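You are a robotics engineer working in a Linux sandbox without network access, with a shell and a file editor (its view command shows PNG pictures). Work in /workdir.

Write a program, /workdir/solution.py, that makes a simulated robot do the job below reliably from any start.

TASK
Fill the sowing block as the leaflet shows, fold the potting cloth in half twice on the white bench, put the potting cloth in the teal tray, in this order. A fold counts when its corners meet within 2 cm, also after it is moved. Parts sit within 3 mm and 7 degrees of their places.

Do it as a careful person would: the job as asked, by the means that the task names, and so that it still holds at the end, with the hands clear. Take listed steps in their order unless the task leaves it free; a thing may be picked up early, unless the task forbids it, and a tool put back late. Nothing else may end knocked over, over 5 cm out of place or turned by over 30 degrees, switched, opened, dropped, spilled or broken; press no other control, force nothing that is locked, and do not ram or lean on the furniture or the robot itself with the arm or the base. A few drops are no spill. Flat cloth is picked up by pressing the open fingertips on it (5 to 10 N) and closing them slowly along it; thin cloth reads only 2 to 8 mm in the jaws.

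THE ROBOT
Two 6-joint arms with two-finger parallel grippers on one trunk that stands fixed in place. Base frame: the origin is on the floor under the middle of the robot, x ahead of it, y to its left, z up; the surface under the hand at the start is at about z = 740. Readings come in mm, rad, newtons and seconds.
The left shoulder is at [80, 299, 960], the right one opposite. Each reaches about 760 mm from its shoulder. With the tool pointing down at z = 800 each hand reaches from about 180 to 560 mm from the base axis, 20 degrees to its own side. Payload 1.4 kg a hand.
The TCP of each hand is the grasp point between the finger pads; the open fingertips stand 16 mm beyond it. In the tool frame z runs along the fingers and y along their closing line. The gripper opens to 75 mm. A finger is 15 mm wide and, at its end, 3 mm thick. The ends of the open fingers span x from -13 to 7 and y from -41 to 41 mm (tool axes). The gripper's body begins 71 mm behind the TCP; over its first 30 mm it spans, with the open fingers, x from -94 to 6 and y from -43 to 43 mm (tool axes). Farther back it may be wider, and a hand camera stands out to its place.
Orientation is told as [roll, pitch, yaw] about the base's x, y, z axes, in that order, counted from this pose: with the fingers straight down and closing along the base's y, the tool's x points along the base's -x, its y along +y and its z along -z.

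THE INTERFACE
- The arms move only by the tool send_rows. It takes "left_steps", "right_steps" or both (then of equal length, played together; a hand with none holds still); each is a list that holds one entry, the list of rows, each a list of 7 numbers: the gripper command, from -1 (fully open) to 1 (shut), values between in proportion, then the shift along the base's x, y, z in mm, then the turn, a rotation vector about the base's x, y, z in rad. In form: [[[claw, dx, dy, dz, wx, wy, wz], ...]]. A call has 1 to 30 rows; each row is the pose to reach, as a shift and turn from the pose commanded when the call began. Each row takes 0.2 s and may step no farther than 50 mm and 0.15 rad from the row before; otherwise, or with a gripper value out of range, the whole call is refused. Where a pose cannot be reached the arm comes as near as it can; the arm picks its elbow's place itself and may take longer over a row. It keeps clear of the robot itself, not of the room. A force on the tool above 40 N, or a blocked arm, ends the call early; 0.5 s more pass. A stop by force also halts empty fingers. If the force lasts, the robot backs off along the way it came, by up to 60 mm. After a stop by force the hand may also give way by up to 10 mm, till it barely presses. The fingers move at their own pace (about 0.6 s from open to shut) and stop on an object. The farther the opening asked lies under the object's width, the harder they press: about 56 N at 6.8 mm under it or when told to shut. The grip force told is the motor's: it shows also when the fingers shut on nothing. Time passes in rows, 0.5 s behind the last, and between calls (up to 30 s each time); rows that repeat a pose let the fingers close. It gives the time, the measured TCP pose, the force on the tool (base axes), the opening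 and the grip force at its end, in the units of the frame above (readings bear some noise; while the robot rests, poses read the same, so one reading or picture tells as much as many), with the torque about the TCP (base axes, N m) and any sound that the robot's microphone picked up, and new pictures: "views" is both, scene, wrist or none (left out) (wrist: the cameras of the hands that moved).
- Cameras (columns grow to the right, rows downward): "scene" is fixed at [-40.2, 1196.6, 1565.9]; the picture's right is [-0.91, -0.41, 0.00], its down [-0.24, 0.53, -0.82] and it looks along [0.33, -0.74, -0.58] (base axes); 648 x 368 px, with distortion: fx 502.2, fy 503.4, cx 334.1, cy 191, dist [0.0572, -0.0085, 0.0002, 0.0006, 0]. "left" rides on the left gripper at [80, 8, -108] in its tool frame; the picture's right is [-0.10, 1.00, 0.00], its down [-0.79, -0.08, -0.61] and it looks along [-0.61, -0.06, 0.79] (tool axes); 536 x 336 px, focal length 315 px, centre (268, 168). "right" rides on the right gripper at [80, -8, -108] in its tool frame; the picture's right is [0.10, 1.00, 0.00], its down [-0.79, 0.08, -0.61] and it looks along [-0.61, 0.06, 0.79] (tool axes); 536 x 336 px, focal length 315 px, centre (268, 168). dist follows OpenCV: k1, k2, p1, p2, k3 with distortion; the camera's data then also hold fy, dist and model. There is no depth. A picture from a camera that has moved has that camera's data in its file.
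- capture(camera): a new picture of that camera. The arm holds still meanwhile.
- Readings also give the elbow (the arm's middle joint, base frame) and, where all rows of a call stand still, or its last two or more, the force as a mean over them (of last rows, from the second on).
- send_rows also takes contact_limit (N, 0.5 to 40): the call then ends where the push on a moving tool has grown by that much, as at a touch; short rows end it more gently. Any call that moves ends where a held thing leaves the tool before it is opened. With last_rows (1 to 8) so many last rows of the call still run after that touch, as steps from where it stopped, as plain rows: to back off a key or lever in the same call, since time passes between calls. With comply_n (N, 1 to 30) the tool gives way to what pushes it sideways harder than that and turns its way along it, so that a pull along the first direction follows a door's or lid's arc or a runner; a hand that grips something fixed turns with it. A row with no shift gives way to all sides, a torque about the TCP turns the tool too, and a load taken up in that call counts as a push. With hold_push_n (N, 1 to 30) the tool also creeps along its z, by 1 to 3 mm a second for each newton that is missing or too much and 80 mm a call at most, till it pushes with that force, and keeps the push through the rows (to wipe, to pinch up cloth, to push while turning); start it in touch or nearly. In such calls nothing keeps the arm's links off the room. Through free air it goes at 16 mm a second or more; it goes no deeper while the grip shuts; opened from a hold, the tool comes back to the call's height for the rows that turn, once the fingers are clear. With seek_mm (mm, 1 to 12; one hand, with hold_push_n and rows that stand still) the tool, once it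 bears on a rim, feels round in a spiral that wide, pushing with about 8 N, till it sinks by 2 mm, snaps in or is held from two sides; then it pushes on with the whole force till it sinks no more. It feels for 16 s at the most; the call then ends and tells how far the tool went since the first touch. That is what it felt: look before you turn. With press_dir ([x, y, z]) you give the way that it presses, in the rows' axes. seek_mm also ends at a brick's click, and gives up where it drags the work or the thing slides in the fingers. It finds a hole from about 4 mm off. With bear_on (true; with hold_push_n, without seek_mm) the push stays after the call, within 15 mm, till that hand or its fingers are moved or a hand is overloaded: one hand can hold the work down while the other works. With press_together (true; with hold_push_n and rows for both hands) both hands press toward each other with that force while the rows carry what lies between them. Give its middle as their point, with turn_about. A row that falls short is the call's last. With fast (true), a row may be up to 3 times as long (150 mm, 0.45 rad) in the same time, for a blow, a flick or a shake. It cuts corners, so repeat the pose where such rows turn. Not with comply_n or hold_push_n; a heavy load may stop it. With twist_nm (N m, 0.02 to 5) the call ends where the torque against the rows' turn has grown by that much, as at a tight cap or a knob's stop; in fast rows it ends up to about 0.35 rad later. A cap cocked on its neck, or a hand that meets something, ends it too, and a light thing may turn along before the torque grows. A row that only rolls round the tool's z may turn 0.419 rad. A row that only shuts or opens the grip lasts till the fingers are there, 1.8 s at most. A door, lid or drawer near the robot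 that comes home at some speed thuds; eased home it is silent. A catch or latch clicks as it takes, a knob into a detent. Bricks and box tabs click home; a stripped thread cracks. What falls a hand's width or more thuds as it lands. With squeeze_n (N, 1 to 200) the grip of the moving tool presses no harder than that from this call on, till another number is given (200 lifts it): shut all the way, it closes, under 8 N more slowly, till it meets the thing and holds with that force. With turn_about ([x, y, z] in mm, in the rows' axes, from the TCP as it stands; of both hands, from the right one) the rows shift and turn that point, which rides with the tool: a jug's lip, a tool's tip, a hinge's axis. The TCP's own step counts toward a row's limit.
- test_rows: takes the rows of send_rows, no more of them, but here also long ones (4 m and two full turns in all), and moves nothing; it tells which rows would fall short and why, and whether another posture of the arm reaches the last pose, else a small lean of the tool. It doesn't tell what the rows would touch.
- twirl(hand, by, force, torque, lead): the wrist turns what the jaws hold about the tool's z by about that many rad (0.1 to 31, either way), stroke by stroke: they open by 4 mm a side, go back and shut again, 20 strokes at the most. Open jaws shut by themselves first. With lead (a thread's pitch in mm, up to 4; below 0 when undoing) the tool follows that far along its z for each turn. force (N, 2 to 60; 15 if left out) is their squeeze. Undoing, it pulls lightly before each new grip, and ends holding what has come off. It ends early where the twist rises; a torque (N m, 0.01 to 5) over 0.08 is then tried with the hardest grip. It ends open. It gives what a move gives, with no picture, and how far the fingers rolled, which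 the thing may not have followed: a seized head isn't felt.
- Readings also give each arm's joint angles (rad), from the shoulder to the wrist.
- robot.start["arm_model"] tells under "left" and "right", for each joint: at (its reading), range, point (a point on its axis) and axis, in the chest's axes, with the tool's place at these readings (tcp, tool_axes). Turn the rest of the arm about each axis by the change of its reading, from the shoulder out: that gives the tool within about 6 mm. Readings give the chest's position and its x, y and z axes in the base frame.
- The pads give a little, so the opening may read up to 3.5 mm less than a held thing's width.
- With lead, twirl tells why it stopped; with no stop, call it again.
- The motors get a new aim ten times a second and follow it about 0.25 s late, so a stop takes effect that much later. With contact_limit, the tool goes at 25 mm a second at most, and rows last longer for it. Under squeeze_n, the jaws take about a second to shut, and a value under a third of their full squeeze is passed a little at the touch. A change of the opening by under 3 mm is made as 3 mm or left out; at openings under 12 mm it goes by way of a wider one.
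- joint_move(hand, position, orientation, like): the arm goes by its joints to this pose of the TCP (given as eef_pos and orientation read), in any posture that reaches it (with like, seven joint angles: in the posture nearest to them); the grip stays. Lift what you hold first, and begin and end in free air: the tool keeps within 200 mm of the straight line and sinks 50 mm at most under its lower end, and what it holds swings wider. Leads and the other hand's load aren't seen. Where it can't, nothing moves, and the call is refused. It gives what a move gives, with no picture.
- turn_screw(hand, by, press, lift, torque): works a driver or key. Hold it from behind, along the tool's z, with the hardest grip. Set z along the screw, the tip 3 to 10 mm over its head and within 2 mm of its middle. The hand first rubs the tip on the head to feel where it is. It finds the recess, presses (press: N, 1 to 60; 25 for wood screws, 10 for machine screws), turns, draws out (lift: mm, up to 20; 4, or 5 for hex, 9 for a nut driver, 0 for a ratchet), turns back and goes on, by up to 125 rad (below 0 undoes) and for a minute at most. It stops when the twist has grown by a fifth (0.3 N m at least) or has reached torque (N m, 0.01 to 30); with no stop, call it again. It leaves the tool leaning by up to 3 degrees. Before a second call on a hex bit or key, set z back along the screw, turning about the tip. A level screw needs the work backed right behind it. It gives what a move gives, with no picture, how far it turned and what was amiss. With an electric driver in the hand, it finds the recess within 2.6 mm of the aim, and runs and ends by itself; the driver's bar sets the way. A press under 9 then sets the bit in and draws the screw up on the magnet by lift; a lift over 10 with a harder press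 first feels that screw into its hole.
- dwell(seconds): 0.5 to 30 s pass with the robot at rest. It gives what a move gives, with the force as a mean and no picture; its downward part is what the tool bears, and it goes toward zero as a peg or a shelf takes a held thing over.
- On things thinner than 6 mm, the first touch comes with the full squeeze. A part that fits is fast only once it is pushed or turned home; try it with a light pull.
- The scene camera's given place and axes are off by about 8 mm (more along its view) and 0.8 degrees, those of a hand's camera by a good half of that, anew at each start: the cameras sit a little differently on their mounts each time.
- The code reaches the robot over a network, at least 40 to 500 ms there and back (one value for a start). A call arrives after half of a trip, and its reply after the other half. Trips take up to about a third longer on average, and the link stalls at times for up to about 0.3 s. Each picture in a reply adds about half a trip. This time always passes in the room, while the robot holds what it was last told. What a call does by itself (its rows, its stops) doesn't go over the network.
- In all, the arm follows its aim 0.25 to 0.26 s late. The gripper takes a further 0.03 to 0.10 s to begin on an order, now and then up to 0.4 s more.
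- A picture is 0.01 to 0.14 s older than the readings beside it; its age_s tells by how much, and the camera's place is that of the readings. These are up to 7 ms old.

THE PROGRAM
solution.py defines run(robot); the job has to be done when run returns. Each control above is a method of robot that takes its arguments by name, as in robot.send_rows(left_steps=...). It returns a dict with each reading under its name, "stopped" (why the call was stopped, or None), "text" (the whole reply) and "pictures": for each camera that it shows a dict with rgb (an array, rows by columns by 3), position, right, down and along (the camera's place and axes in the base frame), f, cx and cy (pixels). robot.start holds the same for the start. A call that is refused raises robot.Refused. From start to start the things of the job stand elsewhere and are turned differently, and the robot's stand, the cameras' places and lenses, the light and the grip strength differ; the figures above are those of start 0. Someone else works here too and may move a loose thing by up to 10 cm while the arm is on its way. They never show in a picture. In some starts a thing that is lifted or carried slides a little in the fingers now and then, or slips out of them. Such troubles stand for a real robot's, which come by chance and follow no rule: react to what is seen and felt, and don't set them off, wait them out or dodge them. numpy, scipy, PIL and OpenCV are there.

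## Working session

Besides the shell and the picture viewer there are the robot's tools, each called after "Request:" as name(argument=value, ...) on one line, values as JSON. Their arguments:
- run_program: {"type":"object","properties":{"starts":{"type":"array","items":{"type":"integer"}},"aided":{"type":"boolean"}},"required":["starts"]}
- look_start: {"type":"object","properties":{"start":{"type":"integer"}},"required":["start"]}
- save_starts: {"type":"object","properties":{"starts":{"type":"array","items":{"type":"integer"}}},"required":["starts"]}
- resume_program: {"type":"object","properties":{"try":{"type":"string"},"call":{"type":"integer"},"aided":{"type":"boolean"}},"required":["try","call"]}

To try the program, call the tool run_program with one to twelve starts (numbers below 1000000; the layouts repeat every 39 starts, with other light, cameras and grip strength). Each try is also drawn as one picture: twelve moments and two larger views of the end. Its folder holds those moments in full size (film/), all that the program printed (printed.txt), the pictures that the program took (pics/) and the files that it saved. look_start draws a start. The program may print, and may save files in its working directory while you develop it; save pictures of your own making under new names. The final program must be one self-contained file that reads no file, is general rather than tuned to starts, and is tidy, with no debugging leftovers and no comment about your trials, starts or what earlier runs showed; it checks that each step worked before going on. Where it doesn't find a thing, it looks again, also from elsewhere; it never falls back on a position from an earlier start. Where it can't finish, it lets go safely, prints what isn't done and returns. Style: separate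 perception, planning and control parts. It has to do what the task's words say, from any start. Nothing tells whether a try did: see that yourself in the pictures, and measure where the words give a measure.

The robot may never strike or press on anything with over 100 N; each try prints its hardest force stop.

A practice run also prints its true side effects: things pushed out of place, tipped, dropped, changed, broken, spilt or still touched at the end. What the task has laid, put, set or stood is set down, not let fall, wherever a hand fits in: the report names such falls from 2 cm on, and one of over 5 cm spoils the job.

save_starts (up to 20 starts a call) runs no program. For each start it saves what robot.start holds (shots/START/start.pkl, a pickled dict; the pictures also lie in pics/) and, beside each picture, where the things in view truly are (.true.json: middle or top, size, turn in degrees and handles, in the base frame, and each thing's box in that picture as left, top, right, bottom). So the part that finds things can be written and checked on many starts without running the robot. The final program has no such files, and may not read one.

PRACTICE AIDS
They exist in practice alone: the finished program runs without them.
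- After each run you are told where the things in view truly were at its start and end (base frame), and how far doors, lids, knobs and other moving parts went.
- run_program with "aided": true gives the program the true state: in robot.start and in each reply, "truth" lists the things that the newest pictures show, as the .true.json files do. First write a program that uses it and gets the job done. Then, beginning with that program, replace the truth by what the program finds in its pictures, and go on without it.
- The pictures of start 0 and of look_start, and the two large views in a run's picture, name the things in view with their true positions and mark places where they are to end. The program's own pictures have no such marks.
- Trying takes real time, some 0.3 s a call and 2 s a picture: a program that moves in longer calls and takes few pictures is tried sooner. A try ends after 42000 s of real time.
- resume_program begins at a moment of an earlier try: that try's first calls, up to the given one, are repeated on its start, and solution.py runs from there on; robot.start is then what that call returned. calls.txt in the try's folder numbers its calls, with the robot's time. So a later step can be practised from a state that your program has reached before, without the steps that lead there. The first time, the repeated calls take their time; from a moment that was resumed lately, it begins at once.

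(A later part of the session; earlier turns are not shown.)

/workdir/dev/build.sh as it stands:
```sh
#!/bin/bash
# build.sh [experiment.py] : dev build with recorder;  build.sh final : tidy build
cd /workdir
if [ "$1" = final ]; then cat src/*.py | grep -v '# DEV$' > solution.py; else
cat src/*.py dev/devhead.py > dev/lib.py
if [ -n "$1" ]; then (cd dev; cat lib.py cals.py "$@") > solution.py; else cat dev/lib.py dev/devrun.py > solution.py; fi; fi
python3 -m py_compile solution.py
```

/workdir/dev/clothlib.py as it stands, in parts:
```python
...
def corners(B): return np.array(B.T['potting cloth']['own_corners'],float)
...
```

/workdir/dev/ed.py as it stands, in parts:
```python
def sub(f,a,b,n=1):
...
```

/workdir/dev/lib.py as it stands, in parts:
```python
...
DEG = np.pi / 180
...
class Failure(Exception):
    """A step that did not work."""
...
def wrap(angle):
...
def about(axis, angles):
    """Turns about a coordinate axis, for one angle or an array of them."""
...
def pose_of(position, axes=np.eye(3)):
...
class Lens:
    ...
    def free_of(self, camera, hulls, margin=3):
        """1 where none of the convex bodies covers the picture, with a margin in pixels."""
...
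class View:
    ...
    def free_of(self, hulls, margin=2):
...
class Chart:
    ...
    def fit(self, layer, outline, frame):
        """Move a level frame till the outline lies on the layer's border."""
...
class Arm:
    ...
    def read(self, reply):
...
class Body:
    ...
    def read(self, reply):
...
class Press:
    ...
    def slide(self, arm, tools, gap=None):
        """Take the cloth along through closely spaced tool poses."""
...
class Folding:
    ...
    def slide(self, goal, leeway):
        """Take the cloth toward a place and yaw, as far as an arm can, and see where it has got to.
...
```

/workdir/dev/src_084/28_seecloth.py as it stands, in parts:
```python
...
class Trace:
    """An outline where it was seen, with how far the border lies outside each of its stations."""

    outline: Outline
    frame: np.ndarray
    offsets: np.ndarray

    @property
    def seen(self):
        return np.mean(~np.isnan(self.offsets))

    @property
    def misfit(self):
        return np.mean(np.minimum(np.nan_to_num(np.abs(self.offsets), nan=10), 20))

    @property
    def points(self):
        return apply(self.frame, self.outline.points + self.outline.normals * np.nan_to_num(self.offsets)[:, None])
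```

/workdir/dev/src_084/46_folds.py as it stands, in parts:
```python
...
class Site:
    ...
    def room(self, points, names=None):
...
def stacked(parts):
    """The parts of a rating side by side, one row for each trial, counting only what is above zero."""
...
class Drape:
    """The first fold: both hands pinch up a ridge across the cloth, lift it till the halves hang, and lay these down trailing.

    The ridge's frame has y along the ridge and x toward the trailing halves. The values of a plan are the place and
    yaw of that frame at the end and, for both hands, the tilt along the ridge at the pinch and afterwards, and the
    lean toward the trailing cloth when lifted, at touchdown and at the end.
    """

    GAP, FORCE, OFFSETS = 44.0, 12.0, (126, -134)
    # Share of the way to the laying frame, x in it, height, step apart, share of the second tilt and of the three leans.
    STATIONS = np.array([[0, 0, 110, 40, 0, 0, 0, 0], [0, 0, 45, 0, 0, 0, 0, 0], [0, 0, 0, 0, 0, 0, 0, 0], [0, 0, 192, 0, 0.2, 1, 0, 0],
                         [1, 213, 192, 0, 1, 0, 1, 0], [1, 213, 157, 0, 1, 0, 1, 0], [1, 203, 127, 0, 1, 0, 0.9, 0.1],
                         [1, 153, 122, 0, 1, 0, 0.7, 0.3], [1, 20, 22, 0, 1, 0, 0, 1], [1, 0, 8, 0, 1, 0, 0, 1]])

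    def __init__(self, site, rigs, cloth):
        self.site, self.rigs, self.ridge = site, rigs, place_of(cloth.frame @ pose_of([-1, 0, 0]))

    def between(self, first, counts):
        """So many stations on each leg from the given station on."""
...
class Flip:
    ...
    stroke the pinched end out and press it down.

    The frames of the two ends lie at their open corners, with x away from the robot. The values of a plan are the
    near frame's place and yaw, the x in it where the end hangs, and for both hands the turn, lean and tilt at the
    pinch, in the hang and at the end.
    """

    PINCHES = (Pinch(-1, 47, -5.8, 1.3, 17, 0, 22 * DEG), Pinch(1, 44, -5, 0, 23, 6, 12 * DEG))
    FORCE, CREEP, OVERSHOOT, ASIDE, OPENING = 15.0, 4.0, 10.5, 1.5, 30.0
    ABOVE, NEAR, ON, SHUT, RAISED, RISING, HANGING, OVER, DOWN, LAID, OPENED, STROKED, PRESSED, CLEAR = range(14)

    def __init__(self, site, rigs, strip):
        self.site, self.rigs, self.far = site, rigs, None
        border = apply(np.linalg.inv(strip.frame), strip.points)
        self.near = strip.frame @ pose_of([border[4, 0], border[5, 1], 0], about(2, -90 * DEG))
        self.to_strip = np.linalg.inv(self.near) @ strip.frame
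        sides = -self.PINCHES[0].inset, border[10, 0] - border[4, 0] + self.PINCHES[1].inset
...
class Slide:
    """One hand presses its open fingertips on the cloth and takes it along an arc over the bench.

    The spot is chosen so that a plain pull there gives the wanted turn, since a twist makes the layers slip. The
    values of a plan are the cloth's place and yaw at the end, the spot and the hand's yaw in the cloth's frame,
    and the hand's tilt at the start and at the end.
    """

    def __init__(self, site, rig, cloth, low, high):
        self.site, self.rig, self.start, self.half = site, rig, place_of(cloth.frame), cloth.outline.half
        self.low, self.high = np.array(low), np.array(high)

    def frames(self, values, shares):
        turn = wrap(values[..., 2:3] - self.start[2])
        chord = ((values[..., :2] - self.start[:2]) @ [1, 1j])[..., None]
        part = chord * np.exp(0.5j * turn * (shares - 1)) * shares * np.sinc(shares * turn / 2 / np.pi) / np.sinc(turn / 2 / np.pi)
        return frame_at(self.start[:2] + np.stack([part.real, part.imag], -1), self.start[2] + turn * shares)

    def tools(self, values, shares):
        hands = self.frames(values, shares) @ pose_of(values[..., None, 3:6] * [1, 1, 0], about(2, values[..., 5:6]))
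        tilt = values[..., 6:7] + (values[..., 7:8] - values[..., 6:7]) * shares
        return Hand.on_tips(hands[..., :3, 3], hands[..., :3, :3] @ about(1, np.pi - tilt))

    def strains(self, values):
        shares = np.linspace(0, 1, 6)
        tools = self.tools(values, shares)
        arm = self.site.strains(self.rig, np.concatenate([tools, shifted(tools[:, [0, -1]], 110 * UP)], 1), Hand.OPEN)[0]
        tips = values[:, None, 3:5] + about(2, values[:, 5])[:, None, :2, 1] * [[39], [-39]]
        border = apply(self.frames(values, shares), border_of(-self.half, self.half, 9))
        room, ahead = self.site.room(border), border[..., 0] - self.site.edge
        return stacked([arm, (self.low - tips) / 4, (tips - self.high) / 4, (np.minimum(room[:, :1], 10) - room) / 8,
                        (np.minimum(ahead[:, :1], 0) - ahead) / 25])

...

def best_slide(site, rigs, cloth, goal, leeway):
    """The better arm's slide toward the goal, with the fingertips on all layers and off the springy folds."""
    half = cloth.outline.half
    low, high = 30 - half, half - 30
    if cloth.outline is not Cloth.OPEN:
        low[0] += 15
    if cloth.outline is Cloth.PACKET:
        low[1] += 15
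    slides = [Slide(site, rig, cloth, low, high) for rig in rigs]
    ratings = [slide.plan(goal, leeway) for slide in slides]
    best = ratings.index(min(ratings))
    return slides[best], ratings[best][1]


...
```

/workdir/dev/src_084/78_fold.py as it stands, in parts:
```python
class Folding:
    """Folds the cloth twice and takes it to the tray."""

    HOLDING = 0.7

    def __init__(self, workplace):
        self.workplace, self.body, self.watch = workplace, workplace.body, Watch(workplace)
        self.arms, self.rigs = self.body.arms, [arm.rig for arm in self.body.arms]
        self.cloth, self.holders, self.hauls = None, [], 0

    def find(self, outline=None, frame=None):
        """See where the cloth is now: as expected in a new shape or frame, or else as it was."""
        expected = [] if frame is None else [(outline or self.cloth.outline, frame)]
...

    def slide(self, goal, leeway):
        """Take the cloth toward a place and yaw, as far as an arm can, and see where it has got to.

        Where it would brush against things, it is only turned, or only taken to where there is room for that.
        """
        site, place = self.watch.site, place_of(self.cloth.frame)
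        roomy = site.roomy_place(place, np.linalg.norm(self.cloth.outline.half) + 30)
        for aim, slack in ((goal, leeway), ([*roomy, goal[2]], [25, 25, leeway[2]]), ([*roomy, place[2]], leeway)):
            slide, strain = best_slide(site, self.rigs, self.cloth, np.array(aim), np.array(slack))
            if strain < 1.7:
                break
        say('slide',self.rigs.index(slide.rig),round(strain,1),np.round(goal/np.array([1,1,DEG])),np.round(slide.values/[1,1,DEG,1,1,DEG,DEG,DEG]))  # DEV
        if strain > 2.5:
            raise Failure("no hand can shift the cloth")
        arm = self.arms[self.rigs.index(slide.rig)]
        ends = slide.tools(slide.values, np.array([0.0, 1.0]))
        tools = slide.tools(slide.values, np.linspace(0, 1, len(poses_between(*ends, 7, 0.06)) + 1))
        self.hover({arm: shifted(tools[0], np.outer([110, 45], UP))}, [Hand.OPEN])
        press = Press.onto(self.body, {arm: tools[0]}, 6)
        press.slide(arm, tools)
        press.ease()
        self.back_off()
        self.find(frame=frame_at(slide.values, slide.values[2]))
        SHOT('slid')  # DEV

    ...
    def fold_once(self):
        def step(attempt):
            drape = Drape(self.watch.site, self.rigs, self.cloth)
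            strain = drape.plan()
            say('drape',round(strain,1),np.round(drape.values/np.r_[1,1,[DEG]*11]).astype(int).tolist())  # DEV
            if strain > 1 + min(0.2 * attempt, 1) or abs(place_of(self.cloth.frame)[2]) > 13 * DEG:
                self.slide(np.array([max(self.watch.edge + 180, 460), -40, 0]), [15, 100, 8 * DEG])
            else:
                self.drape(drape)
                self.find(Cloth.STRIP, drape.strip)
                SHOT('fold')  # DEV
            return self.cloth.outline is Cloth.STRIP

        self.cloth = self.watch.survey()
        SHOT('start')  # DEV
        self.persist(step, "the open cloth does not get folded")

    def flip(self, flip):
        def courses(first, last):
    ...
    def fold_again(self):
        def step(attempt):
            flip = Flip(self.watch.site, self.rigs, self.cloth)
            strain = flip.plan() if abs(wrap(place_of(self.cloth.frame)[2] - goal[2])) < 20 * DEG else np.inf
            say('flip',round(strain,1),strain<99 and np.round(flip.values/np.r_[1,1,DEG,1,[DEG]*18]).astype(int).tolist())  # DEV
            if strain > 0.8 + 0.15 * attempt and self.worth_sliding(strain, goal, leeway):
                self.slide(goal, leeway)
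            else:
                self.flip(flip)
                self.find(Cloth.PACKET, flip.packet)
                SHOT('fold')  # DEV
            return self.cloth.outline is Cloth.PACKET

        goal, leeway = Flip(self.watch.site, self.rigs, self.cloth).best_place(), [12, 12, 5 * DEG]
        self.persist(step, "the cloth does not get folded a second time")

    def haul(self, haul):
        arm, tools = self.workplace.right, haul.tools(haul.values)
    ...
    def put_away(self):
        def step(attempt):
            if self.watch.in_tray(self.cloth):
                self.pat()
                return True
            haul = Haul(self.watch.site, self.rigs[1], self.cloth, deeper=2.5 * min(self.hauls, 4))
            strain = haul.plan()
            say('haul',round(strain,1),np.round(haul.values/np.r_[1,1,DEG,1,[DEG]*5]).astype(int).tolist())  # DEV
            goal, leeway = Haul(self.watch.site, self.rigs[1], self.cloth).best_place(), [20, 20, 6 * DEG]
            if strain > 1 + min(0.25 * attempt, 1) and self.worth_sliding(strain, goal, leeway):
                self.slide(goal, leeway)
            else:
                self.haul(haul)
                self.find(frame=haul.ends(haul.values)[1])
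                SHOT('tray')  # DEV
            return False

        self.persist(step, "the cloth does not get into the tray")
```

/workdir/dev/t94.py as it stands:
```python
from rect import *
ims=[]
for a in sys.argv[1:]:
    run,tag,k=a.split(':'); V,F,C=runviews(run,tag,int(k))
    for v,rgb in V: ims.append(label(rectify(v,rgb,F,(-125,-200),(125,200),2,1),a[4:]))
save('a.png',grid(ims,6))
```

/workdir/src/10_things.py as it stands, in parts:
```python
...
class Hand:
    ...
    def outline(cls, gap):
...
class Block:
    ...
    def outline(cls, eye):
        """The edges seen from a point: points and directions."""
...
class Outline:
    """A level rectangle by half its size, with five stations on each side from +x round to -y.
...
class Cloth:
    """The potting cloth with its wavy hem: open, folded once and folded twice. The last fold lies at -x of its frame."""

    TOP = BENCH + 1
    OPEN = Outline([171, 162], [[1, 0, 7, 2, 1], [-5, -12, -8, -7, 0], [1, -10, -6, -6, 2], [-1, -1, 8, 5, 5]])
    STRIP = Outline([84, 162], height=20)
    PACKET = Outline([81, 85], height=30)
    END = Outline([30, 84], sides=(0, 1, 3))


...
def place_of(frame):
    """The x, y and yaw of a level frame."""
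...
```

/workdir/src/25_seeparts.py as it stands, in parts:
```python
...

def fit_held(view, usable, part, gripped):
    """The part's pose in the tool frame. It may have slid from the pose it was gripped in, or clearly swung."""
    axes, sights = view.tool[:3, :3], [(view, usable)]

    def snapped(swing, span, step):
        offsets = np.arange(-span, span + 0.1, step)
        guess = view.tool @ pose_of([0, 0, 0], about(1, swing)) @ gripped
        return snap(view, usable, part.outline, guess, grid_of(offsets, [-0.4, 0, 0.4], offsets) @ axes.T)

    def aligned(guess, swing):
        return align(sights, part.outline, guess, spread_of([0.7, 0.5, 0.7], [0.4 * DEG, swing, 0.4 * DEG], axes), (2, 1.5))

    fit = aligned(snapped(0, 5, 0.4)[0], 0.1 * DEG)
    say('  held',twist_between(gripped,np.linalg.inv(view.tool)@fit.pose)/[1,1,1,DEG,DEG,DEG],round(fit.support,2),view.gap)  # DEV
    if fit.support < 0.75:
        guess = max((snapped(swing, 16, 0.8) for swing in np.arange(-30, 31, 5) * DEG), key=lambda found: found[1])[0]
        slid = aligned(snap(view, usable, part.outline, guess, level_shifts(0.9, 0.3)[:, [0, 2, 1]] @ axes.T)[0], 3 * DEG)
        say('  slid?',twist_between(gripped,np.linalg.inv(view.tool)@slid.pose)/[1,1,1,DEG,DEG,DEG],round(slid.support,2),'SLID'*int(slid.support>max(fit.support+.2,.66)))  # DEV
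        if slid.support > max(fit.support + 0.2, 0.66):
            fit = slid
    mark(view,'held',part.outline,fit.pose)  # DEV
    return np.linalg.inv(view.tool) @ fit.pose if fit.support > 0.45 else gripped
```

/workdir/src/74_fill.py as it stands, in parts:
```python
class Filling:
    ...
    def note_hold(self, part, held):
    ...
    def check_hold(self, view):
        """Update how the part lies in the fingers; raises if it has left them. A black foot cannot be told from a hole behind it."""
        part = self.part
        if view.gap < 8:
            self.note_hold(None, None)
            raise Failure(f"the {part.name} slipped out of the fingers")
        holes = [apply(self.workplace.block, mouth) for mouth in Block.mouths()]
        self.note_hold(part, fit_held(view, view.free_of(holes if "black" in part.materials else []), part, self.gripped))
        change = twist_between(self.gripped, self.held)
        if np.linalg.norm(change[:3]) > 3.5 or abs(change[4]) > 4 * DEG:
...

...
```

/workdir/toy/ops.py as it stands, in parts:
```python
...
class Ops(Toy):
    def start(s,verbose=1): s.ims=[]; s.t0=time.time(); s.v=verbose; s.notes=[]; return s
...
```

```bash
cd /workdir/dev; cat ed.py; cp -r ../src src_095; cat > e1.py <<'E'
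from ed import *
sub('46_folds.py','GAP, FORCE, OFFSETS = 44.0, 12.0, (126, -134)','GAP, FORCE, OFFSETS = 46.0, 12.0, (126, -134)')
sub('46_folds.py','place_of(cloth.frame @ pose_of([-1, 0, 0]))','place_of(cloth.frame @ Cloth.MIDDLE)')
sub('10_things.py','''    STRIP = Outline([84, 162], height=20)''','''    MIDDLE = pose_of([0.5, 0, 0], about(2, -0.9 * DEG))
    STRIP = Outline([84, 162], height=20)''')
sub('10_things.py','''The last fold lies at -x of its frame."""''','''The last fold lies at -x of its frame.

    The line that halves the open cloth runs along the y of the frame MIDDLE.
    """''')
sub('46_folds.py','15.0, 4.0, 10.5, 1.5, 30.0','15.0, 4.0, 8.5, -1.0, 30.0')
sub('46_folds.py','''    The spot is chosen so that a plain pull there gives the wanted turn, since a twist makes the layers slip. The
    values of a plan are the cloth's place and yaw at the end, the spot and the hand's yaw in the cloth's frame,
    and the hand's tilt at the start and at the end.
    """

    def __init__(self, site, rig, cloth, low, high):
        self.site, self.rig, self.start, self.half = site, rig, place_of(cloth.frame), cloth.outline.half
        self.low, self.high = np.array(low), np.array(high)
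''','''    The spot is chosen so that a plain pull there gives the wanted turn, since a twist makes the layers slip. The
    fingertips stay on all layers and off the springy folds, and off that end of a strip whose turning would buckle
    its open side. The values of a plan are the cloth's place and yaw at the end, the spot and the hand's yaw in the
    cloth's frame, and the hand's tilt at the start and at the end.
    """

    def __init__(self, site, rig, cloth):
        self.site, self.rig, self.start, self.half = site, rig, place_of(cloth.frame), cloth.outline.half
        folded = np.array([cloth.outline is not Cloth.OPEN, cloth.outline is Cloth.PACKET])
        self.low, self.high = 30 + 15 * folded - self.half, self.half - 30
        self.lever = self.half[1] * (0.5 if cloth.outline is Cloth.STRIP else 1)
''')
sub('46_folds.py','''        return stacked([arm, (self.low - tips) / 4, (tips - self.high) / 4, (np.minimum(room[:, :1], 10) - room) / 8,
                        (np.minimum(ahead[:, :1], 0) - ahead) / 25])''','''        lever = -values[:, 4] * np.tanh(4 * wrap(values[:, 2] - self.start[2]))
        return stacked([arm, (self.low - tips) / 4, (tips - self.high) / 4, (lever - self.lever) / 2,
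                        (np.minimum(room[:, :1], 10) - room) / 8, (np.minimum(ahead[:, :1], 0) - ahead) / 25])''')
between('46_folds.py','def best_slide','    ratings = [slide.plan','''def best_slide(site, rigs, cloth, goal, leeway):
    """The better arm's slide toward the goal, and its worst strain."""
    slides = [Slide(site, rig, cloth) for rig in rigs]
''')
sub('25_seeparts.py','''def fit_held(view, usable, part, gripped):
    """The part's pose in the tool frame. It may have slid from the pose it was gripped in, or clearly swung."""''','''def fit_held(view, usable, part, gripped, doubtful):
    """The part's pose in the tool frame, where it may have slid from the pose it was gripped in.

    A swing toward the camera hardly shows, so it is only considered if nothing else fits or that pose is doubtful.
    """''')
sub('25_seeparts.py','if fit.support < 0.75:','if fit.support < (0.75 if doubtful else 0.47):')
sub('74_fill.py','''        self.note_hold(part, fit_held(view, view.free_of(holes if "black" in part.materials else []), part, self.gripped))''','''        usable = view.free_of(holes if "black" in part.materials else [])
        self.note_hold(part, fit_held(view, usable, part, self.gripped, self.misses > 1))''')
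E
PYTHONPATH=. python3 e1.py; sed -n '/^def best_slide/,/^class Haul/p' ../src/46_folds.py; cat dry.sh; cat fake.py | cut -c1-220
```

```text
def sub(f,a,b,n=1):
    f='/workdir/src/'+f; s=open(f).read(); assert s.count(a)>=1,(f,a); open(f,'w').write(s.replace(a,b) if n==0 else s.replace(a,b,n))
def between(f,a,b,new):
    """replace from the start of a up to (not including) b; b None = end"""
    f='/workdir/src/'+f; s=open(f).read(); i=s.index(a); j=len(s) if b is None else s.index(b,i+1); open(f,'w').write(s[:i]+new+s[j:])
def best_slide(site, rigs, cloth, goal, leeway):
    """The better arm's slide toward the goal, and its worst strain."""
    slides = [Slide(site, rig, cloth) for rig in rigs]
    ratings = [slide.plan(goal, leeway) for slide in slides]
    best = ratings.index(min(ratings))
    return slides[best], ratings[best][1]


class Haul:
#!/bin/bash
cd /workdir/dev; echo "$@" | tr ' ' '\n' | xargs -P 2 -I{} sh -c 'K=drape,flip,haul,slide,pat OMP_NUM_THREADS=1 OPENBLAS_NUM_THREADS=1 python3 fake.py {} > /tmp/fk_{}.txt 2>&1'
python3 - "$@" <<'P'
import re,sys
for i in sys.argv[1:]:
    t=open(f'/tmp/fk_{i}.txt').read()
    for w,k in (('drape','D'),('flip','F')): t=re.sub(w+r' ([\d.]+) \[([^,]*),([^,]*),([^,]*),[^\]]*\]',k+r'\1(\2\3\4)',t)
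    t=re.sub(r'haul (\d\d+\.\d|[3-9]\.\d) \[[^\]]*\] \|','',t); t=re.sub(r'flip inf False \||CLOSE [\d ]* (10|9) \|','',t)
    t=re.sub(r'slide (\d) ([\d.]+) \[[^\]]*\] \[[^\]]*\]',r's\1:\2',t)
    print(re.sub(r' +',' ',t.strip().replace(',',''))[-300:])
P
"""dry run of solution.py with a perfect robot and an ideal cloth"""
import sys,os,numpy as np,pickle; sys.path.insert(0,'/workdir'); from common import *
LAY=pickle.load(open('/workdir/dev/layouts.pkl','rb')); os.makedirs('/tmp/fk',exist_ok=True); os.chdir('/tmp/fk')
import solution as S
class Fake:
    Refused=ValueError
    def __init__(s,n):
        s.start=dict(load(n)); s.T=truth(n); s.start['truth']=list(s.T.values()); s.t=0
        s.P={a:S.read_pose(s.start,a) for a in ('left','right')}; s.g={a:75. for a in s.P}; s.k={a:S.Kinematics(s.start,a) for a in s.P}; s.wr=999
    def reply(s):
        r=dict(stopped=None,text='',time_s=s.t,truth=list(s.T.values()),pictures={})
        for a,P in s.P.items(): r.update({a+'_eef_pos':P[:3,3].tolist(),a+'_orientation':Rot.from_matrix(P[:3,:3]@S.about(1,-np.pi)).as_euler('xyz').tolist(),a+'_finger_gap':max(s.g[a],2.),a+'_contact_force':[0,0,0]})
        return r
    def send_rows(s,**k):
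        ways={}
        for a in s.P:
            if a+'_steps' in k:
                rows=np.array(k[a+'_steps'][0]); d=np.diff(np.r_[np.zeros((1,6)),rows[:,1:]],axis=0); R=Rot.from_rotvec(np.r_[np.zeros((1,3)),rows[:,4:]])
                assert np.linalg.norm(d[:,:3],axis=1).max()<=50.01 and (R[1:]*R[:-1].inv()).magnitude().max()<=.1501,('step',a,np.linalg.norm(d[:,:3],axis=1).max(),(R[1:]*R[:-1].inv()).magnitude().max())
                ways[a]=S.nudged(s.P[a],rows[:,1:]); s.P[a]=ways[a][-1]; s.g[a]=(1-rows[-1,0])*37.5; n=len(rows)
        d=S.room_between(*[S.arm_balls(s.k[a],s.k[a].inverse(ways.get(a,s.P[a][None]))) for a in s.P]); s.wr=min(s.wr,d.min()); d.min()<10 and print("CLOSE",S._CLOCK[0],d.argmin(),n,round(d.min()),end=" |")
        s.t+=n*.2+.5; return s.reply()
    def dwell(s,seconds): s.t+=seconds; return s.reply()
    def test_rows(s,**k): return dict(text='fine')
    def capture(s,camera): return dict(pictures={camera:s.start['pictures'][camera]})
if __name__=='__main__':
    tr=lambda o,f:S.Trace(o,f,np.zeros(20)); um=S.Watch.unmoved
    S.Watch.find_cloth=lambda s,g,*r:(s.look_over(S.apply(g[1],g[0].points),1),tr(*g))[1]; S.Watch.find_tray=lambda s,v=():None; S.Watch.unmoved=lambda *a:True; S.Watch.far_end=lambda s,f:f
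    S.say=lambda *a: print(*a,end=' |') if str(a[0]).strip().startswith(tuple(os.environ.get('K','haul,slide,STOP').split(','))) else None
    for n in map(int,sys.argv[1:]):
        l=LAY[n%39]; C=l['C']; c=C.mean(0); t=l['tray'] or [c[0],c[1]-320,-90]
        def survey(s): s.edge=max(160,l['edge']); s.tray=tr(S.Tray.OUTER,S.frame_at(t[:2],t[2]*S.DEG)); return tr(S.Cloth.OPEN,S.frame_at(c,S.heading(C[0]+C[3]-C[1]-C[2])-np.pi/2))
        S.Watch.survey=survey; S._CLOCK[:]=0,0; r=S.Recorder(Fake(n)); W=S.Workplace(r); W.block=S.pose_of([*l['block'][:2],768],S.about(2,l['block'][2]*S.DEG)); print(n,np.round(t),end=' ')
        try: F=S.Folding(W); F.fold_once(); F.fold_again(); F.put_away()
        except S.Failure as e: print('FAIL',e,end='')
        print(round(S._CLOCK[1]))
```

```bash
cd /workdir/dev; echo "" > devrun.py; ./build.sh; rm -rf ../__pycache__; time ./dry.sh 24 26 27 28 20 9 0 18 5 6 2 12; grep -oh "slide [01] [0-9.]* \[[^]]*\] \[[^]]*\]" /tmp/fk_{24,27,28,9,0}.txt | sed -E 's/ +/ /g; s/\. / /g'
```

```text
24 [ 399. -340. -90.] D0.1(307 -16 1) |s1:0.0 |F0.8(215 64 2) |s1:0.1 |haul 0.8 [397 -70 91 0 0 4 4 39 21] |184
26 [ 475. -295. -91.] D4.0(321 28 0) |s1:0.0 |D0.1(319 27 -1) |s1:1.1 |F0.4(337 136 -2) |s1:0.1 |haul 0.8 [479 -24 89 0 0 4 4 39 21] |213
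27 [ 436. -298. -105.] D0.1(308 37 -1) |s0:0.1 |F0.3(229 174 -1) |s1:0.1 |haul 0.8 [489 -31 80 0 1 4 4 39 21] |201
28 [ 452. -291. -90.] D0.1(308 30 -1) |s0:0.1 |F0.3(232 159 1) |s1:0.1 |haul 0.8 [440 -19 94 0 1 5 5 39 21] |197
20 [ 443. -328. -88.] D0.1(305 -5 0) |s1:0.6 |F0.3(281 93 -2) |s1:0.1 |haul 0.8 [427 -59 95 0 0 4 4 39 21] |185
9 [ 490. -358. -101.] D0.1(308 -15 0) |s1:1.6 |F0.3(327 20 -2) |s1:0.1 |haul 0.8 [527 -90 83 0 1 4 4 39 20] |188
0 [ 414. -343. -90.] D0.3(306 -24 -2) |s0:0.1 |F0.3(227 97 -2) |s1:0.1 |haul 0.8 [404 -72 93 0 1 4 5 39 21] |202
18 [ 414. -408. -90.] D0.2(311 -60 -1) |s1:0.3 |F0.3(284 -58 5) |s1:0.1 |haul 0.8 [422 -132 90 -1 -1 5 5 40 21] |191
5 [ 561. -403. -100.] D6.9(308 -65 0) |s1:0.1 |D0.7(308 -65 0) |s1:0.7 |F0.3(320 -30 1) |s1:1.4 |haul 0.8 [608 -141 66 4 3 17 20 40 19] |219
6 [ 467. -382. -116.] D0.2(307 -21 -1) |s0:0.3 |F7.2(165 46 -1) |s1:0.6 |F0.4(320 -48 -2) |s1:0.0 |s1:0.0 |haul 0.9 [564 -133 73 0 1 2 3 38 20] |251
2 [ 562. -343. -69.] D0.8(317 -18 0) |s1:1.4 |F0.4(356 41 -4) |s1:0.1 |haul 0.7 [487 -86 105 0 -4 26 31 39 19] |191
12 [ 624. -404. -89.] D0.4(319 -40 1) |s1:1.2 |F0.4(359 30 -4) |s1:0.1 |haul 0.8 [623 -132 90 1 -3 27 35 40 20] |196
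slide 1 0.0 [495 -91 92.] [379 -15 92 -1 -22 -50 -0 -0.]
slide 1 0.1 [394 -67 92.] [397 -70 91 -32 -2 -6 5 9.]
slide 0 0.1 [488 -66 90.] [390 89 89 35 -81 -29 11 6.]
slide 1 0.1 [490 -30 80.] [489 -31 80 -22 -1 5 5 11.]
slide 0 0.1 [491 -67 91.] [ 395 76 91 33 -81 -149 4 7.]
slide 1 0.1 [439 -18 94.] [440 -19 94 -29 -1 -2 4 9.]
slide 1 1.6 [487 -79 90.] [486 -69 88 -39 -58 -0 0 26.]
slide 1 0.1 [529 -88 83.] [527 -90 83 -34 -1 4 5 13.]
slide 0 0.1 [ 477 -133 89.] [ 386 8 88 32 -45 -158 -1 1.]
slide 1 0.1 [403 -70 93.] [404 -72 93 -33 -1 -4 2 9.]
real	2m20.980s
user	4m2.685s
sys	0m27.780s
```

```bash
cd /workdir; cat > dev/t99.py <<'E'
import re,glob,numpy as np
R={'S':[],'P':[]}
for d in sorted(glob.glob('/workdir/runs/0[6-9]*')+glob.glob('/workdir/runs/1*')):
    try: log=open(d+'/log.txt').read()
    except Exception: continue
    for m in re.finditer(r'RESULT ([SP]) (fold|tray) (\d+)[^\n]*\n[^\n]*OFFS . ([^\n]*)',log):
        o=np.array([np.nan if x=='-' else float(x) for x in m[4].replace('|','').split()]).reshape(4,5); o=np.nan_to_num(o)
        along=(o[1]+o[3][::-1])[:3].max(); across=2*np.median(o[0]+o[2][::-1])
        R[m[1]].append((int(m[3]),along,across,np.abs(o).mean()))
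for k,v in R.items():
    v=np.array(sorted(v)); g=v[v[:,0]<=20]; print(k,len(g),'good: along',np.percentile(g[:,1],[0,50,95,100]),'across',np.percentile(g[:,2],[0,50,95,100]))
    print('  bad',' '.join('%d:%d,%d'%tuple(x[:3]) for x in v[v[:,0]>20]))
E
python3 dev/t99.py
```

```text
S 111 good: along [-1.  8. 10. 12.] across [-6. -2.  2.  6.]
  bad 21:16,0 23:17,6 24:15,12 24:17,6 27:16,14 74:-17,0 85:-2,10
P 161 good: along [-3.  5. 10. 14.] across [-22.  -8.   0.   2.]
  bad 21:2,-10 21:3,-8 21:4,-12 21:4,6 21:6,-16 21:7,-14 21:9,-2 22:4,-14 22:4,-12 22:7,-2 22:9,-14 22:11,-4 22:15,-4 23:9,-8 23:12,-8 24:5,-12 24:6,-6 24:6,2 25:1,-6 25:4,0 25:4,2 26:7,-6 26:8,-10 27:3,-12 27:3,-2 27:9,-4 28:4,-4 28:6,-6 29:5,12 32:0,-6 32:6,-6 32:9,-10 33:15,4 33:18,-10 34:14,-10 35:7,-8 35:19,-4 36:7,-16 36:10,2 37:19,-6 38:6,-8 39:10,0 39:13,2 39:21,-2 40:11,-16 41:13,-4 43:13,-14 43:14,2 43:21,-6 43:24,-6 44:3,-2 44:7,-8 44:10,-8 44:15,22 45:13,-8 45:22,-4 46:20,8 46:26,-8 48:18,0 48:29,-6 49:13,2 51:6,-10 51:10,-6 56:13,-6 58:20,-8 144:13,-12 158:10,-8 173:10,-4 208:10,48 218:7,4
```

```bash
cd /workdir/dev; cat > e2.py <<'E'
from ed import *
sub('28_seecloth.py','''    @property
    def points(self):''','''    @property
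    def stagger(self):
        """How far the layers of folded cloth are shifted along the fold, told by its length on the side of the corners."""
        sides = np.nan_to_num(self.offsets).reshape(4, 5)
        return abs((sides[1] + sides[3, ::-1])[:3].max())

    @property
    def points(self):''')
sub('78_fold.py','''    HOLDING = 0.7
''','''    HOLDING, STAGGER = 0.7, 15.0
''')
sub('78_fold.py','''    def slide(self, goal, leeway):''','''    def check_corners(self):
        if self.cloth.stagger > self.STAGGER:
            raise Failure("the corners of the cloth do not meet")

    def slide(self, goal, leeway):''')
sub('78_fold.py','''"the open cloth does not get folded")
''','''"the open cloth does not get folded")
        self.check_corners()
''')
sub('78_fold.py','''"the cloth does not get folded a second time")
''','''"the cloth does not get folded a second time")
        self.check_corners()
''')
sub('78_fold.py','''"the cloth does not get into the tray")
''','''"the cloth does not get into the tray")
        self.check_corners()
''')
E
PYTHONPATH=. python3 e2.py; ./build.sh y1.py
```

```text
(no output)
```

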